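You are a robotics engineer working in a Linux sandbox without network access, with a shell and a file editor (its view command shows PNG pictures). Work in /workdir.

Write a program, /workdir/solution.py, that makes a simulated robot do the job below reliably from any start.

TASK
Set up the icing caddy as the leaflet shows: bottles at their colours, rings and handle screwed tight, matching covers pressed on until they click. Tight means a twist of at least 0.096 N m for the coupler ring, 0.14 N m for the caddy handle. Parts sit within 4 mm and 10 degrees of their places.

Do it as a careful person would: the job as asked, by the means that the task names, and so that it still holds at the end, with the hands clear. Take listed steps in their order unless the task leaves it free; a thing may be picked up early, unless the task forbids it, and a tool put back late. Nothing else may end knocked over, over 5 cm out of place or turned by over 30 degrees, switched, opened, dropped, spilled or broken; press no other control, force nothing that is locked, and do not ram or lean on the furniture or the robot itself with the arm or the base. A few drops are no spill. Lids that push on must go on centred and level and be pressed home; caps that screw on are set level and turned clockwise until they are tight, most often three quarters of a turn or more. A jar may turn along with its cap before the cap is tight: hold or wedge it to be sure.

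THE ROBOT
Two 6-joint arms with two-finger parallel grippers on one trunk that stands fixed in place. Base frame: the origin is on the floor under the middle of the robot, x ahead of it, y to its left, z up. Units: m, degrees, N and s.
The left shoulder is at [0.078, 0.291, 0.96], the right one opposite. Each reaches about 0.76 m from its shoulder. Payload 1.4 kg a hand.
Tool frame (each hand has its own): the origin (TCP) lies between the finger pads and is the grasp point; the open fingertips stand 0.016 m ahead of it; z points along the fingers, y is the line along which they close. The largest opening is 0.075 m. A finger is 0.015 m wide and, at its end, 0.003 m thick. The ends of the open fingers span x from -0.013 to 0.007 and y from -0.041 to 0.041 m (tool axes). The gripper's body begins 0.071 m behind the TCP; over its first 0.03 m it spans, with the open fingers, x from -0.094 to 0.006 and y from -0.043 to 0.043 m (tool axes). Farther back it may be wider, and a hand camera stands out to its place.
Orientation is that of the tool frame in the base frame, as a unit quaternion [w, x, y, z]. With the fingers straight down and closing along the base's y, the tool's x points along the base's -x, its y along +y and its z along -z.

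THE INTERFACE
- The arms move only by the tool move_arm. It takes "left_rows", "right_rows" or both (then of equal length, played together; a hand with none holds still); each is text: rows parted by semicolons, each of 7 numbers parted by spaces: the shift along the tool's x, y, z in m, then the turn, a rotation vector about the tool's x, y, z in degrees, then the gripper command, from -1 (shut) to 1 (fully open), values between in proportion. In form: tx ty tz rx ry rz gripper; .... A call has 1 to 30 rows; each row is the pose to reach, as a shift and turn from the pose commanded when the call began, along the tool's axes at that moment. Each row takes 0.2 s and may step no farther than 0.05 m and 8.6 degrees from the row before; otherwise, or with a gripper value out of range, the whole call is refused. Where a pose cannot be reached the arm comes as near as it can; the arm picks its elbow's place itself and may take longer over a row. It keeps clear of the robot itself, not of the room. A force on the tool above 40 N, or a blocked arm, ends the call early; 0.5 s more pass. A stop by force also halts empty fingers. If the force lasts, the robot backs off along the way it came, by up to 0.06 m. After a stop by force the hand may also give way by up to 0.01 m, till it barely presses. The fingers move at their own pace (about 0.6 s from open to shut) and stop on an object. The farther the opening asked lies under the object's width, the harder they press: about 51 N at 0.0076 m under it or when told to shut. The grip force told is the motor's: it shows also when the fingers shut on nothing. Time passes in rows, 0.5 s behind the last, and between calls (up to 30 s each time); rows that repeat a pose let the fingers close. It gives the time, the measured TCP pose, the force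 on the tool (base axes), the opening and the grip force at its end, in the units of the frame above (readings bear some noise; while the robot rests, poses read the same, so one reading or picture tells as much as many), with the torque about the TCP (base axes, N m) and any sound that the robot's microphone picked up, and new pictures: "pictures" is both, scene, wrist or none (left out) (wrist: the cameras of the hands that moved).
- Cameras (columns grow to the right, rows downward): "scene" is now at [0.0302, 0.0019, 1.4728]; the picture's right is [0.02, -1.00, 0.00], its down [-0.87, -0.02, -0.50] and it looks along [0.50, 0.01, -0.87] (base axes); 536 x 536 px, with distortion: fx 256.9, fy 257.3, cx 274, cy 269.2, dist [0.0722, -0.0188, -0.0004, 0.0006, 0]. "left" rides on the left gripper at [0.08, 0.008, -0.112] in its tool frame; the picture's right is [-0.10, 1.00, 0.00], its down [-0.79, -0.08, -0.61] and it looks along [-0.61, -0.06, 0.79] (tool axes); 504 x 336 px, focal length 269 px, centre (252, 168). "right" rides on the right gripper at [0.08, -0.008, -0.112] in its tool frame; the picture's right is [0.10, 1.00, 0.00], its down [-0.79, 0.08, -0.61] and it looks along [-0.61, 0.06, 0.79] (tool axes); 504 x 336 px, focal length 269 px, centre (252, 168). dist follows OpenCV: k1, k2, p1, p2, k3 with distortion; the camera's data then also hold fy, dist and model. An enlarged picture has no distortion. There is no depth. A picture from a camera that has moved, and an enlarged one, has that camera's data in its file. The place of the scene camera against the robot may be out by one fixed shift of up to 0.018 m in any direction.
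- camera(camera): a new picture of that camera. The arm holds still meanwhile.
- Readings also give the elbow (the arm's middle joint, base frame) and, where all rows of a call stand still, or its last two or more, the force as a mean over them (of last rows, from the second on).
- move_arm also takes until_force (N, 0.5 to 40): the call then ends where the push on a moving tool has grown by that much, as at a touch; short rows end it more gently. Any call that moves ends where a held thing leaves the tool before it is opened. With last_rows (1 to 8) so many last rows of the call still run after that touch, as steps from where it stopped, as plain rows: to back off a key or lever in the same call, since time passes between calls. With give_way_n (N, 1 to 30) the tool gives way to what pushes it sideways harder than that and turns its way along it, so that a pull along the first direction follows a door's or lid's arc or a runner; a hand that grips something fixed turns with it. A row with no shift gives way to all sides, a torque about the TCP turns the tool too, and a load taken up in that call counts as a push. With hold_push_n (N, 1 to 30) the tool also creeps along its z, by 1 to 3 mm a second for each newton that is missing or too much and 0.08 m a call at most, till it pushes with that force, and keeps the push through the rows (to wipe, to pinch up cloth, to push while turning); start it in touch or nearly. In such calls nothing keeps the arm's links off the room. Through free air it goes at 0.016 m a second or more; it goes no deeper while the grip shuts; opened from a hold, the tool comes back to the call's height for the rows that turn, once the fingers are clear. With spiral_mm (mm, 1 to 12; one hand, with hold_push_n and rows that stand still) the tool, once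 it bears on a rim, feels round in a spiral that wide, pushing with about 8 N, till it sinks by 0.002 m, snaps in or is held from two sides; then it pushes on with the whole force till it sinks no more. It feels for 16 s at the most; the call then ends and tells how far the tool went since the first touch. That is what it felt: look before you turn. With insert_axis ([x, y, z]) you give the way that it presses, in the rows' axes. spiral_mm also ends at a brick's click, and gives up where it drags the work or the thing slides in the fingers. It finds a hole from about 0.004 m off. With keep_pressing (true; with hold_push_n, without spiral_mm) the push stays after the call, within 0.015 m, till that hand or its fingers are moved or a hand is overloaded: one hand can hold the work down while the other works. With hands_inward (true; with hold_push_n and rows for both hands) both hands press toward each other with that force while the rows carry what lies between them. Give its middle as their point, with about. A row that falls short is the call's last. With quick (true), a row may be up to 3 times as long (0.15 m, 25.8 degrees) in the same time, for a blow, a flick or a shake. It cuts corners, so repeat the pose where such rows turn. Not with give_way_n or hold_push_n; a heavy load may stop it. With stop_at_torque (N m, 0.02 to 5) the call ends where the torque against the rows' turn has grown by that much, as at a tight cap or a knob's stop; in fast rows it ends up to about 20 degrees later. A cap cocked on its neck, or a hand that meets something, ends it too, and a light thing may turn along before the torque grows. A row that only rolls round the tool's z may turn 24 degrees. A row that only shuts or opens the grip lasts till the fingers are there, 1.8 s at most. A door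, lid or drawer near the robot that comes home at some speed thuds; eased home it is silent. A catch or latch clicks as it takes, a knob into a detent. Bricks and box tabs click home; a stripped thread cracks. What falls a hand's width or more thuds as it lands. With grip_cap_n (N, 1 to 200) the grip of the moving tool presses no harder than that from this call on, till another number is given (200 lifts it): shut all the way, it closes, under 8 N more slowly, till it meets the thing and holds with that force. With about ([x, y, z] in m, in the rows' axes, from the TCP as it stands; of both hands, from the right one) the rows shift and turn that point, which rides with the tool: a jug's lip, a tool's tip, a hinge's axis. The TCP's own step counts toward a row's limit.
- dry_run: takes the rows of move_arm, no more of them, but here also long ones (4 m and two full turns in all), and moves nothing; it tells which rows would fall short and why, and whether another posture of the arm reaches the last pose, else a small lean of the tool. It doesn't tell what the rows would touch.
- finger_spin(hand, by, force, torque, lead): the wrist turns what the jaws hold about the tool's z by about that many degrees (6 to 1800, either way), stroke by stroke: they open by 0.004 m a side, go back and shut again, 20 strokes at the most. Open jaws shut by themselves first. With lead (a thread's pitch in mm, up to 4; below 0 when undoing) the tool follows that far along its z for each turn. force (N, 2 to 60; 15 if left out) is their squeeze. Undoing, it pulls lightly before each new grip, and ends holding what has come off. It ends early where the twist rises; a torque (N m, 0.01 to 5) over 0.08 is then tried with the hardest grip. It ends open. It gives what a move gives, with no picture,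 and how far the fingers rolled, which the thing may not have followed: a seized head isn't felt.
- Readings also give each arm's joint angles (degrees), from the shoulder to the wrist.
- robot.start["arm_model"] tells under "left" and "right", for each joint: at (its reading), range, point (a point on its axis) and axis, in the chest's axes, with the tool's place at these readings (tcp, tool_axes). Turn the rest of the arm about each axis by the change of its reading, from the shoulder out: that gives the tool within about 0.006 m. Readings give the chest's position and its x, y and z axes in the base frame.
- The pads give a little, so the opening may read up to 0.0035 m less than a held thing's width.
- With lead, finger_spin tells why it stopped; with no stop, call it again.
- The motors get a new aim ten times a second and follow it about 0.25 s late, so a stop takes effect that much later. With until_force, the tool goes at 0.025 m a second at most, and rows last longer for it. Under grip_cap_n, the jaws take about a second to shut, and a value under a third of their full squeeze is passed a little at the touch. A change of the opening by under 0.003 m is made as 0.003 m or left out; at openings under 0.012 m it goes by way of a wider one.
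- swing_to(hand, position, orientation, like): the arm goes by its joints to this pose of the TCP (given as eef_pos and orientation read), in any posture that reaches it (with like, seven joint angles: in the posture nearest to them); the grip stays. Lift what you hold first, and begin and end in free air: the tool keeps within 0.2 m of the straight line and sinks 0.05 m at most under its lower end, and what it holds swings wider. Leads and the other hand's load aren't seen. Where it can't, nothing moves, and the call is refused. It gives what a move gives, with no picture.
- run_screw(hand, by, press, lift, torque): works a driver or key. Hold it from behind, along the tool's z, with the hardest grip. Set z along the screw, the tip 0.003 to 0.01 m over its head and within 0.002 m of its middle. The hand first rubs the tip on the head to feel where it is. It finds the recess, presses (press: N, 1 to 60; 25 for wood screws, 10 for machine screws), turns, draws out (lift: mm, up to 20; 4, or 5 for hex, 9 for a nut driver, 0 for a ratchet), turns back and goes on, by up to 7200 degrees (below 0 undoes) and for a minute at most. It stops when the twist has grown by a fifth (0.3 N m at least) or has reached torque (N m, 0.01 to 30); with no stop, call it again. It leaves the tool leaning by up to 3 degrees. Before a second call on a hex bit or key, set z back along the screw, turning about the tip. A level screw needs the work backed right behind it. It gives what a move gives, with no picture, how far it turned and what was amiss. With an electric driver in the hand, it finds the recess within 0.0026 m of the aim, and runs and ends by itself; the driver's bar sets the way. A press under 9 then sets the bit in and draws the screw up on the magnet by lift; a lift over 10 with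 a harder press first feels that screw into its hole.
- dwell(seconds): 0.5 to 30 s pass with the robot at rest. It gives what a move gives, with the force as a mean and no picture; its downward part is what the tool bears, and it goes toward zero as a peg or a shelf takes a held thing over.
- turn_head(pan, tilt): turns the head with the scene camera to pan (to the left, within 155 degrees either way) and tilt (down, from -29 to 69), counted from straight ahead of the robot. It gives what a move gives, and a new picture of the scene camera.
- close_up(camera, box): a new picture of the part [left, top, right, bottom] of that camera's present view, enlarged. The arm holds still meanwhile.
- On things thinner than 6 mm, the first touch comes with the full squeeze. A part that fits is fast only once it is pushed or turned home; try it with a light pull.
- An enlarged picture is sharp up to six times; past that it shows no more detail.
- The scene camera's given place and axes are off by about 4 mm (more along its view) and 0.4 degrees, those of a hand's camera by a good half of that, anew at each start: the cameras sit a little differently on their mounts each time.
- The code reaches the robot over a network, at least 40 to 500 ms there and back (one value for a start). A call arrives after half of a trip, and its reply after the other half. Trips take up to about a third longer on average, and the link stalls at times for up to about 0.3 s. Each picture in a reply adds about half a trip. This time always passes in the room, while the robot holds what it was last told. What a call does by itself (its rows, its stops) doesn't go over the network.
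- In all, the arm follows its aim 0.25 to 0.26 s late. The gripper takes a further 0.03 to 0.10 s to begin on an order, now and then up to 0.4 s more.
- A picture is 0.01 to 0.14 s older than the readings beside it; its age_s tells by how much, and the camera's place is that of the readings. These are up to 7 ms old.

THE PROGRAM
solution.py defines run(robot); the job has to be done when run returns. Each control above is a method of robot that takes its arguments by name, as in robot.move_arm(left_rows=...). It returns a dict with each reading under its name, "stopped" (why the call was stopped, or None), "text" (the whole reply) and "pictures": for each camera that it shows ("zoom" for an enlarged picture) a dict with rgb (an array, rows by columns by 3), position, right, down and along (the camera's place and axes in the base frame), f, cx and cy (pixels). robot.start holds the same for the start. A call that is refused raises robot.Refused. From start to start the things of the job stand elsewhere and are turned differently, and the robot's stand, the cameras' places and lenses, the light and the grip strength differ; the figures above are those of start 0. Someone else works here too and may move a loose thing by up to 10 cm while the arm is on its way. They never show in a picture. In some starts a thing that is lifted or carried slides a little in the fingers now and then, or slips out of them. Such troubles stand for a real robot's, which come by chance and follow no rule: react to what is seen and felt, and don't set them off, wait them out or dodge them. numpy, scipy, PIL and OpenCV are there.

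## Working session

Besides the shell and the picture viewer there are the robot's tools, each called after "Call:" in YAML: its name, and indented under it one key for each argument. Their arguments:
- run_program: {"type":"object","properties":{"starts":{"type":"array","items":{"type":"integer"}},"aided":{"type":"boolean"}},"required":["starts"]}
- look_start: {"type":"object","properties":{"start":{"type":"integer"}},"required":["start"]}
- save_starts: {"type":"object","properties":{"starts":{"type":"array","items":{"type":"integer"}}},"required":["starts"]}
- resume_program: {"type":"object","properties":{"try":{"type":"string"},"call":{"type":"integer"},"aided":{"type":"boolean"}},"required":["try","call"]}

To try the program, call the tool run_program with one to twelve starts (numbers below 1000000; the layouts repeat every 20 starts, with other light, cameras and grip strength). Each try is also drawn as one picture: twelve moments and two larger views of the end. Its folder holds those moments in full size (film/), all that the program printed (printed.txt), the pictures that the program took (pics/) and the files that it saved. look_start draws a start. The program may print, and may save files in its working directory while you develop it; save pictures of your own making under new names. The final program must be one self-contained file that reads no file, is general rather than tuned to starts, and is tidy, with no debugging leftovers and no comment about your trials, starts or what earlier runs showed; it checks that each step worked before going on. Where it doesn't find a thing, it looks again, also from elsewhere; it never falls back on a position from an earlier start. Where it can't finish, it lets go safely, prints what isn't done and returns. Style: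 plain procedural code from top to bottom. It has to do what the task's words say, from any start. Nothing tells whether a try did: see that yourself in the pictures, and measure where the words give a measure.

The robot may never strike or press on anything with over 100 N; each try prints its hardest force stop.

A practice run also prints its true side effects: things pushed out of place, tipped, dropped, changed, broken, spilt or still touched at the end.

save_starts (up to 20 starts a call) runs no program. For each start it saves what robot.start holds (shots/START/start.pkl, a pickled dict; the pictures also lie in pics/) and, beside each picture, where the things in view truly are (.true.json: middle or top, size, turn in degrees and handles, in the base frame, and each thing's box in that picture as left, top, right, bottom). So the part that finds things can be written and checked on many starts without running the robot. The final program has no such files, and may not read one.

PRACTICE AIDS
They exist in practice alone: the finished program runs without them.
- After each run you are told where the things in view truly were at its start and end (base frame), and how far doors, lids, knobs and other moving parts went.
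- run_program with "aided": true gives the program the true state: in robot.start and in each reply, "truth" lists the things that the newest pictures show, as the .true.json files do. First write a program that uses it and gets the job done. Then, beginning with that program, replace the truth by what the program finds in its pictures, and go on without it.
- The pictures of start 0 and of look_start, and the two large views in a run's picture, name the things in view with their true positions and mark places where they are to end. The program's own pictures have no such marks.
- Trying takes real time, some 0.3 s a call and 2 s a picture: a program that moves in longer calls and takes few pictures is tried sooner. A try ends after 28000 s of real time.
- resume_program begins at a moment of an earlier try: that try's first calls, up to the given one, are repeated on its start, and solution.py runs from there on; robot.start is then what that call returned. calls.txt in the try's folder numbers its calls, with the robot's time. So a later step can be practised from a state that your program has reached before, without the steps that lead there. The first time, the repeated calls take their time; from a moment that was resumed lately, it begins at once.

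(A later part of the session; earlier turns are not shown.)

View /workdir/tmp/m.png

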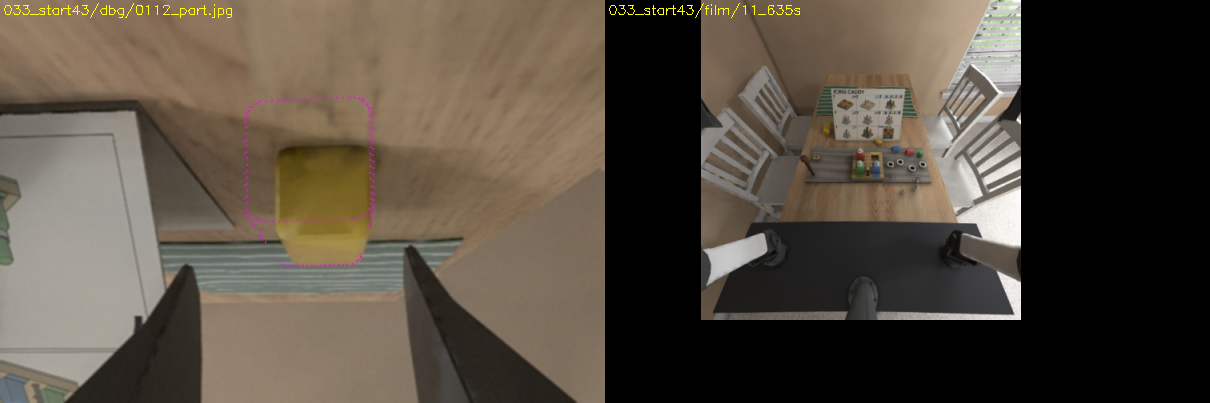

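```bash
cd /workdir && wc -l my/src/* && ls runs | tail -30
```

```text
    91 my/src/a_head.py
    68 my/src/b_shapes.py
    58 my/src/c_kit.py
   169 my/src/d_vision.py
   221 my/src/e_arm.py
   146 my/src/f_room.py
   110 my/src/g_look.py
   258 my/src/h_find.py
   276 my/src/i_plan.py
   479 my/src/j_hand.py
   161 my/src/k_job.py
  2037 total
030_start27
030_start29
030_start34
030_start4
030_start5
031_start1
031_start16
031_start17
031_start22
031_start23
031_start28
031_start32
031_start34
031_start35
031_start38
031_start4
031_start5
032_start35
033_start40
033_start43
033_start46
033_start47
033_start49
033_start50
033_start51
033_start53
033_start55
033_start57
033_start58
033_start59
```

```bash
cd /workdir && cat runs/033_*/say.txt | grep -E "Setback|STOP|EXCEPTION" | sed -E 's/\[[0-9]+\]//' | cut -c1-100 | sort | uniq -c | sort -rn
```

```text
     19 Setback: neither a grip nor a push reaches the yellow bottle.
     14 Setback: the red cover was not found.
     12 Setback: the tip is not where it was.
     10 Setback: the tip was not found.
      5 Setback: no grip reaches the red cover yet.
      1 Setback: the yellow bottle is not where it was.
      1 Setback: the tip slipped out of the fingers.
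      1 Setback: the ring is not where it was.
      1 Setback: the red cover lies the other way round.
      1 Setback: the red cover lies badly in the fingers.
      1 Setback: the red bottle does not go on its seat.
      1 Setback: the handle's foot cannot be seen.
      1 Setback: the green cover lies the other way round.
      1 Setback: the fingers did not get the tip.
      1 Setback: the fingers did not get the blue cover.
      1 Setback: the blue cover does not go on its seat.
      1 Setback: the blue bottle slipped out of the fingers.
      1    STOP stopped in row 5 (right hand): the held thing left the tool; the commanded pose is now the m
      1    STOP stopped in row 10 (right hand): the held thing left the tool; the commanded pose is now the 
```

```bash
cd /workdir && cat my/src/a_head.py my/src/b_shapes.py my/src/c_kit.py my/src/d_vision.py
```

```text
"""Sets up the icing caddy: brush, bottles, tips, rings, covers and handle, in the leaflet's order.

All poses are 4 x 4 matrices in metres. The world frame is the base frame as the head camera sees it.
A part's frame lies in the middle of its foot with z along its axis; the caddy's lies in the middle of its top.
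"""
import contextlib
import functools
import itertools
from types import SimpleNamespace as Record

import cv2
import numpy as np
from scipy.optimize import least_squares, linear_sum_assignment
from scipy.sparse.csgraph import dijkstra
from scipy.spatial import ConvexHull
from scipy.spatial.transform import Rotation

MM = 0.001
DEG = np.pi / 180
UP = np.array([0.0, 0.0, 1.0])
SIDES = {"left": 1, "right": -1}

state = Record()


class Trouble(Exception):
    """A step did not work; the caller looks again and tries anew."""


class Hindered(Trouble):
    """The hand has met something and stays where it has got to."""


# ---------------------------------------------------------------- poses

def pose(position=(0, 0, 0), axes=np.eye(3)):
    position, axes = np.asarray(position, float), np.asarray(axes, float)
    out = np.zeros(np.broadcast_shapes(position.shape[:-1], axes.shape[:-2]) + (4, 4))
    out[..., :3, :3], out[..., :3, 3], out[..., 3, 3] = axes, position, 1
    return out


def turn(vector):
    vector = np.array(vector, float)
    return Rotation.from_rotvec(vector.reshape(-1, 3)).as_matrix().reshape(vector.shape + (3,))


def turn_vector(axes):
    return Rotation.from_matrix(axes).as_rotvec()


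def inverse(frame):
    return np.linalg.inv(frame)


def apply(frame, points):
    return np.asarray(points) @ np.swapaxes(frame[..., :3, :3], -1, -2) + (
        frame[:3, 3] if frame.ndim == 2 else frame[..., None, :3, 3])


def shifted(frame, shift):
    return pose(shift) @ frame


def turned(frame, vector, pivot):
    axes = turn(vector)
    return pose(pivot - axes @ pivot, axes) @ frame


def spun(frame, spin):
    return frame @ pose(axes=turn(UP * spin))


def unit(vector):
    return vector / (np.linalg.norm(vector, axis=-1, keepdims=True) + 1e-12)


def norm(vector):
    return np.linalg.norm(vector, axis=-1)


def between(a, b):
    """The shortest turn that lays direction a on direction b."""
    axis = np.cross(a, b)
    return unit(axis) * np.arctan2(norm(axis), a @ b)


def tilt_of(frame):
    return np.arccos(np.clip(frame[2, 2], -1, 1))


# ---------------------------------------------------------------- shapes

def sections(rows, count, stretch):
    """Cross-sections (height, half width[, corner radius]) in mm, as rings of points."""
    angle = (np.arange(count) + 0.5) * 2 * np.pi / count
    cos, sin = np.cos(angle), np.sin(angle)
    rings = []
    for row in rows:
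        height, half, corner = row[0], row[1], row[-1]
        rings.append(np.column_stack([np.sign(cos) * (half - corner) + corner * cos,
                                      np.sign(sin) * (half - corner + stretch) + corner * sin,
                                      np.full(count, height)]))
    return np.array(rings) * MM


def strokes(start, end, first, second, sharp, spacing):
    """Samples of straight edges: point, direction, the normals of the two faces, sharpness."""
    length = norm(end - start)
    count = np.maximum(np.round(length / spacing), 1).astype(int)
    edge = np.repeat(np.arange(len(start)), count)
    share = (np.arange(len(edge)) - (np.cumsum(count) - count)[edge] + 0.5) / count[edge]
    table = np.column_stack([start, unit(end - start), first, second, sharp])[edge]
    table[:, :3] += (end - start)[edge] * share[:, None]
    return table[length[edge] > 0.2 * MM]


def loft_edges(rows, stretch, spacing):
    rings = sections(rows, 12 if rows[0][-1] < 1 < rows[0][1] else 40 if rows[0][1] > 6 else 20, stretch)
    following = np.roll(rings, -1, axis=1)
    faces = unit(np.cross(following[1:] - rings[:-1], rings[1:] - following[:-1]))
    caps = np.concatenate([np.broadcast_to(-UP, faces[:1].shape), faces, np.broadcast_to(UP, faces[:1].shape)])
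    tables = []
    for edge in ((rings, following, caps[:-1], caps[1:]),
                 (rings[:-1], rings[1:], np.roll(faces, 1, axis=1), faces)):
        start, end, first, second = (part.reshape(-1, 3) for part in edge)
        tables.append(strokes(start, end, first, second, (first * second).sum(1) < 0.6, spacing))
    return np.vstack(tables)


def mark(height, facing, half, corner=None, centre=(0, 0), stretch=0, spacing=2 * MM):
    """An outline on a level face: the rim of a hole or of a label."""
    count = 4 if corner == 0 else max(16, 4 * int(half * 0.8))
    ring = sections([(height, half, half if corner is None else corner)], count, stretch)[0]
    ring += np.array([*centre, 0]) * MM
    normal = np.tile(UP * facing, (count, 1))
    return strokes(ring, np.roll(ring, -1, axis=0), normal, normal, np.ones(count), spacing)


def hull_planes(points):
    planes = ConvexHull(points).equations
    return planes[np.unique(planes.round(4), axis=0, return_index=True)[1]]


def solid(lofts, marks=(), stretch=0, spacing=2 * MM):
    """A shape made of convex lofts: edges for the cameras, planes and skin points for clearance."""
    edges = np.vstack([loft_edges(rows, stretch, spacing) for rows in lofts] + list(marks))
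    pieces = [sections(rows, 12, stretch).reshape(-1, 3) for rows in lofts]
    skin = edges[np.unique(np.round(edges[:, :3] / (9 * MM)), axis=0, return_index=True)[1], :3]
    low, high = edges[:, 2].min(), edges[:, 2].max()
    middle = np.array([0, 0, (low + high) / 2])
    return Record(edges=edges, pieces=pieces, hulls=[hull_planes(piece) for piece in pieces], skin=skin,
                  corners=np.vstack(pieces), height=high, middle=middle, size=norm(edges[:, :3] - middle).max())


def box(half_x, half_y, low, high, marks=(), spacing=4 * MM):
    return solid([[(low, half_x, 0.1), (high, half_x, 0.1)]], marks, half_y - half_x, spacing)


# ---------------------------------------------------------------- the kit and the gripper (sizes in mm)

SOCKETS = np.array([[42, 42, 0], [42, -42, 0], [-42, 42, 0], [-42, -42, 0]]) * MM
LABELS = SOCKETS * [75 / 42, 1, 0]
BRUSH_HOLE = np.array([-68, 0, 0]) * MM
CADDY_HEIGHT, TRAY_HEIGHT = 32.3 * MM, 12 * MM

CADDY = solid([[(-32.3, 85, 0.1), (0, 85, 0.1)]],
              [mark(0, 1, 23.15, 0, socket[:2] / MM, spacing=4 * MM) for socket in SOCKETS]
              + [mark(0, 1, 6.5, 0, label[:2] / MM, 15.5, 4 * MM) for label in LABELS]
              + [mark(0, 1, 7.25, None, BRUSH_HOLE[:2] / MM, spacing=4 * MM)], spacing=5 * MM)
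CADDY.edges = CADDY.edges[CADDY.edges[:, 2] > -0.1 * MM]
TRAY = box(120, 339.5, -12, 0, spacing=3 * MM)
HOLDER, PEG = box(14.5, 14.5, 0, 20), solid([[(0, 3.3), (14, 3.3)]])
HOLDER_PLACE, PEG_PLACE = np.array([[30, 300, 0], [-75, 300, 0]]) * MM
LEAFLET = box(1.5, 210, 0, 300, spacing=8 * MM)
STAND = box(215, 500, -300, 0, spacing=0.1)

SHAPES = {
    "brush": solid([[(0, 4.8), (74, 4.8)], [(74, 4.8), (81, 5.5), (109, 0.5)]]),
    "bottle": solid([[(0, 19, 5.4), (1.3, 19.95, 6.4), (76.3, 19.95, 6.4), (85.8, 13.9, 11)],
                     [(85.8, 13.9), (99.7, 13.9)], [(99.7, 9.6), (107.7, 9.6), (110.8, 6.4)]], [mark(110.8, 1, 5)]),
    "tip": solid([[(0.1, 12), (12.7, 12), (37.9, 3.95)]],
                 [mark(0.1, 1, 13.9), mark(37.9, 1, 3.4), mark(0, -1, 13.9), mark(0, -1, 10.5)]),
    "ring": solid([[(0, 18.8), (15.4, 18.8), (16.5, 17.8)]],
                  [mark(16.5, 1, 17.8), mark(16.5, 1, 12.35), mark(0, -1, 15)]),
    "cover": solid([[(0, 15.5), (37, 15.5), (40, 13.5)]], [mark(40, 1, 13.5), mark(0, -1, 13.5)]),
    "handle": solid([[(0, 7.45), (134.4, 7.45)],
                     [(134.4, 7.45), (142.7, 15.25), (158, 15.25), (160.4, 14.3), (162, 11.7)]]),
}
STEM = solid([[(0, 7.45), (25, 7.45)], [(25, 7.45), (90, 7.45)]])
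STEM.edges = STEM.edges[(STEM.edges[:, 2] < 0.1 * MM) | (STEM.edges[:, 5] != 0)]


def block(rows, spacing):
    """A convex piece of the gripper from rows (z, x from, x to, y from, y to): its planes and its skin."""
    rows = np.array(rows, float)
    counts = np.ceil([np.ptp(rows[:, 1:3]), np.ptp(rows[:, 3:]), np.ptp(rows[:, 0])] / np.float64(spacing))
    share = np.stack(np.meshgrid(*(np.linspace(0, 1, int(count) + 1) for count in counts)), -1).reshape(-1, 3)
    share = share[(share % 1 == 0).any(1)]
    z, x0, x1, y0, y1 = (rows[0] + share[:, 2:] * (rows[1] - rows[0])).T
    skin = np.column_stack([x0 + share[:, 0] * (x1 - x0), y0 + share[:, 1] * (y1 - y0), z]) * MM
    return Record(planes=hull_planes(skin), skin=skin)


FINGER = [block([(16, -6, 7, 0, 3), (-15, -33, 7, 0, 6)], 6),
          block([(-15, -33, 7, 0, 6), (-48, -70, 7, 0, 18)], 11),
          block([(-48, -70, 7, 0, 18), (-58, -98, 7, 0, 24)], 14),
          block([(-58, -98, 7, 0, 28), (-80, -98, 7, 0, 28)], 22)]
PALM = [block([(-65, -98, 7, -47, 47), (-100, -98, 7, -47, 47)], 13),
        block([(-100, -76, -12, -31, 31), (-205, -76, -12, -31, 31)], 21),
        block([(-121, -12, 78, -14, 14), (-133, -12, 78, -14, 14)], 14)]
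CAMERA_PLACE = np.array([90, 0, -125]) * MM
CAMERA_SKIN = apply(pose(CAMERA_PLACE, turn([0, -38 * DEG, 0])),
                    block([(z, -14, 14, -22, 22) for z in (-14, 15)], 15).skin)
# The motor that stands out from the wrist, and the forearm's end, round the wrist's middle.
WRIST_SKIN = np.vstack([sections([(height, 37) for height in (35, 56, 78, 100)], 12, 0).reshape(-1, 3), [0, 0, 0.1],
                        sections([(-36, 22), (0, 40)], 8, 0).reshape(-1, 3) - [0.074, 0, 0]])
# ---------------------------------------------------------------- pictures and edge fitting

def project(picture, points):
    local = (points - picture.pose[:3, 3]) @ picture.pose[:3, :3]
    return local[..., :2] / np.maximum(local[..., 2:], 1e-3) * picture.f + picture.centre


def inside(picture, pixels, border=3):
    height, width = picture.lab.shape[:2]
    return (pixels > border).all(-1) & (pixels < [width - border, height - border]).all(-1)


def sample(image, pixels):
    grid = pixels.reshape(-1, pixels.shape[-2], 2).astype(np.float32) - 0.5
    values = cv2.remap(image, grid, None, cv2.INTER_LINEAR, borderMode=cv2.BORDER_REPLICATE)
    return values.reshape(pixels.shape[:-1] + image.shape[2:])


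def make_picture(data, frame, camera, blockers):
    rgb = cv2.GaussianBlur(data["rgb"].astype(np.float32) / 255, (0, 0), 0.7)
    return Record(rgb=rgb, lab=cv2.cvtColor(rgb, cv2.COLOR_RGB2Lab), pose=frame, f=data["f"],
                  centre=np.array([data["cx"], data["cy"]]), camera=camera, blockers=blockers)


def placed(hulls, frame):
    return [planes @ inverse(frame) for planes in hulls]


def hidden(hulls, eye, points, slack=0.4 * MM):
    """Which points lie behind or in one of the convex hulls, seen from the eye."""
    out = np.zeros(len(points), bool)
    for planes in hulls:
        far = points @ planes[:, :3].T + planes[:, 3] + slack
        near = planes[:, :3] @ eye + planes[:, 3] + slack
        share = near / (near - far + 1e-12)
        enter = np.where(near > 0, share, 0).max(1)
        leave = np.where(far > 0, share, 1).min(1)
        out |= (enter < leave) & ~((near > 0) & (far > 0)).any(1)
    return out


def outline(shape, frame, eye):
    """The edge samples of a shape that face the eye, in the shape's frame."""
    eye = apply(inverse(frame), eye)
    edges = shape.edges
    first, second = (((eye - edges[:, :3]) * edges[:, k:k + 3]).sum(1) > 0 for k in (6, 9))
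    edges = edges[(first != second) | (first & (edges[:, 12] > 0))]
    return edges[~hidden(shape.hulls, eye, edges[:, :3])]


def visible_edges(picture, shape, frame, others):
    """Points of the outline that the picture shows, with their pixels and the normals there."""
    eye = picture.pose[:3, 3]
    edges = outline(shape, frame, eye)
    points = apply(frame, edges[:, :3])
    pixels = project(picture, points)
    along = project(picture, points + edges[:, 3:6] @ frame[:3, :3].T * MM) - pixels
    keep = inside(picture, pixels) & (norm(along) > 0.25 * picture.f * MM / norm(points - eye))
    keep[keep] = ~hidden(picture.blockers + list(others), eye, points[keep], -0.3 * MM)
    cells = np.round(pixels[keep] * norm(points[:1] - eye).sum() / picture.f / (1.5 * MM)) @ [1, 1j]
    keep = np.flatnonzero(keep)[np.unique(cells, return_index=True)[1]]
    return edges[keep, :3], pixels[keep], unit(along[keep])[:, ::-1] * [1, -1]


def find_edges(picture, pixels, normals, reach):
    """Along each normal, the offset in pixels to the likeliest colour edge, and that edge's strength."""
    steps = np.arange(-np.ceil(reach) - 1, np.ceil(reach) + 1.1, 0.5)
    lines = pixels[:, None] + steps[:, None] * normals[:, None]
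    across = normals[:, None, ::-1] * [1, -1]
    profile = sum(sample(picture.lab, lines + k * across) for k in (-1.5, 0, 1.5)) / 3
    slope = norm(profile[:, 2:] - profile[:, :-2])
    before, here, after = slope[:, :-2], slope[:, 1:-1], slope[:, 2:]
    merit = ((here >= before) & (here > after)) * here / (here + 3) * np.exp(-0.5 * (steps[2:-2] / reach) ** 2)
    row, best = np.arange(len(pixels)), merit.argmax(1)
    before, here, after = before[row, best], here[row, best], after[row, best]
    offset = steps[2:-2][best] + 0.25 * (before - after) / np.minimum(before - 2 * here + after, -1e-6)
    return np.clip(offset, -reach - 1, reach + 1), np.where(merit[row, best] > 0, here, 0)


def edge_terms(picture, shape, frame, pivot, reach, others):
    """Normal equations for a shift of the shape and a turn about the pivot, and how well its edges lie."""
    local, pixels, normals = visible_edges(picture, shape, frame, others)
    if len(local) < 6:
        return np.zeros((6, 6)), np.zeros(6), np.zeros(0)
    points = apply(frame, local)
    depth = (points - picture.pose[:3, 3]) @ picture.pose[:3, 2]
    scale = picture.f / np.median(depth)
    reach = max(reach * scale, 1.5)
    offset, strength = find_edges(picture, pixels, normals, reach)
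    slant = -((pixels - picture.centre) * normals).sum(1)
    push = np.column_stack([normals * picture.f, slant]) / depth[:, None] @ picture.pose[:3, :3].T
    rows = np.column_stack([push, np.cross(points - pivot, push)])
    trust = np.clip((strength - 0.5) / 1.5, 0, 1)
    spread = max(reach / 3, 0.5)
    weight = trust / (1 + (offset / spread) ** 2) / (2 * spread) ** 2
    support = strength / (strength + 1.5) * np.exp(-0.5 * (offset / max(0.5 * MM * scale, 0.7)) ** 2)
    return rows.T @ (rows * weight[:, None]), rows.T @ (offset * weight), support


def doubt(shift, tilt, axes=np.eye(3)):
    """Covariance of a pose from standard deviations in mm and degrees along the given axes."""
    deviation = np.r_[np.broadcast_to(shift, 3) * MM, np.broadcast_to(tilt, 3) * DEG]
    basis = np.kron(np.eye(2), axes)
    return basis @ np.diag(deviation ** 2) @ basis.T


def fit(pictures, shape, frame, prior, reach=4 * MM, others=(), pivot=None, start=None):
    """Moves the shape from the expected frame, within the prior, till its edges lie on those in the pictures."""
    pivot = apply(frame, shape.middle) if pivot is None else pivot
    anchor = apply(inverse(frame), pivot)
    stiffness = np.linalg.inv(prior)
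    current = frame if start is None else start
    while True:
        centre = apply(current, anchor)
        change = np.r_[centre - pivot, turn_vector(current[:3, :3] @ frame[:3, :3].T)]
        terms = [edge_terms(picture, shape, current, centre, reach, others) for picture in pictures]
        information = sum(term[0] for term in terms)
        if reach < 0.45 * MM:
            break
        step = np.linalg.solve(information + stiffness, sum(term[1] for term in terms) - stiffness @ change)
        current = shifted(turned(current, step[3:], centre), step[:3])
        reach *= 0.75
    support = np.concatenate([term[2] for term in terms])
    return Record(pose=current, pivot=centre, count=len(support), support=support.sum() / (len(support) + 3),
                  doubt=np.linalg.inv(information + stiffness))


def onto_level(picture, pixels, height):
    """Where the rays through the pixels meet a level plane."""
    rays = np.concatenate([(pixels - picture.centre) / picture.f, np.ones_like(pixels[..., :1])], -1)
    rays = rays @ picture.pose[:3, :3].T
    return picture.pose[:3, 3] + rays * (height - picture.pose[2, 3]) / np.minimum(rays[..., 2:], -1e-3)


def edge_field(picture, blur):
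    """Edge directions at twice their angle, so that light to dark and dark to light count alike."""
    gx, gy = (cv2.Sobel(picture.lab, cv2.CV_32F, *order, scale=1 / 8) for order in ((1, 0), (0, 1)))
    field = np.dstack([(gx * gx - gy * gy).sum(2), 2 * (gx * gy).sum(2)])
    return cv2.GaussianBlur(field / ((gx * gx + gy * gy).sum(2, keepdims=True) + 1.5 ** 2), (0, 0), blur)


def doubled(normals):
    return np.column_stack([normals[:, 0] ** 2 - normals[:, 1] ** 2, 2 * normals.prod(1)])


def scan(picture, field, shape, frame, radius, others=()):
    """Slides the shape's outline over the picture: how well it lies at best, and the frame shifted there."""
    pixels, normals = visible_edges(picture, shape, frame, others)[1:]
    if len(pixels) < 12:
        return 0.0, frame
    corner = pixels.min(0).astype(int)
    column, row = (pixels - corner).astype(int).T
    stamp = np.zeros((row.max() + 1, column.max() + 1, 2), np.float32)
    np.add.at(stamp, (row, column), doubled(normals))
    middle = apply(frame, shape.middle)
    slide = int(radius * picture.f / norm(middle - picture.pose[:3, 3])) + 1
    crop = np.float32([[1, 0, slide - corner[0]], [0, 1, slide - corner[1]]])
    size = (stamp.shape[1] + 2 * slide, stamp.shape[0] + 2 * slide)
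    window = cv2.warpAffine(field, crop, size, None, cv2.INTER_NEAREST)
    _, score, _, peak = cv2.minMaxLoc(cv2.matchTemplate(window, stamp, cv2.TM_CCORR))
    found = onto_level(picture, project(picture, middle) + np.array(peak) - slide, middle[2])
    return score / (len(pixels) + 5), shifted(frame, found - middle)


def best_scans(picture, shape, frames, radius, count, blur=1.5, others=()):
    field = edge_field(picture, blur)
    results = sorted((scan(picture, field, shape, frame, radius, others) for frame in frames), key=lambda r: -r[0])
    return [frame for _, frame in results[:count]]
```

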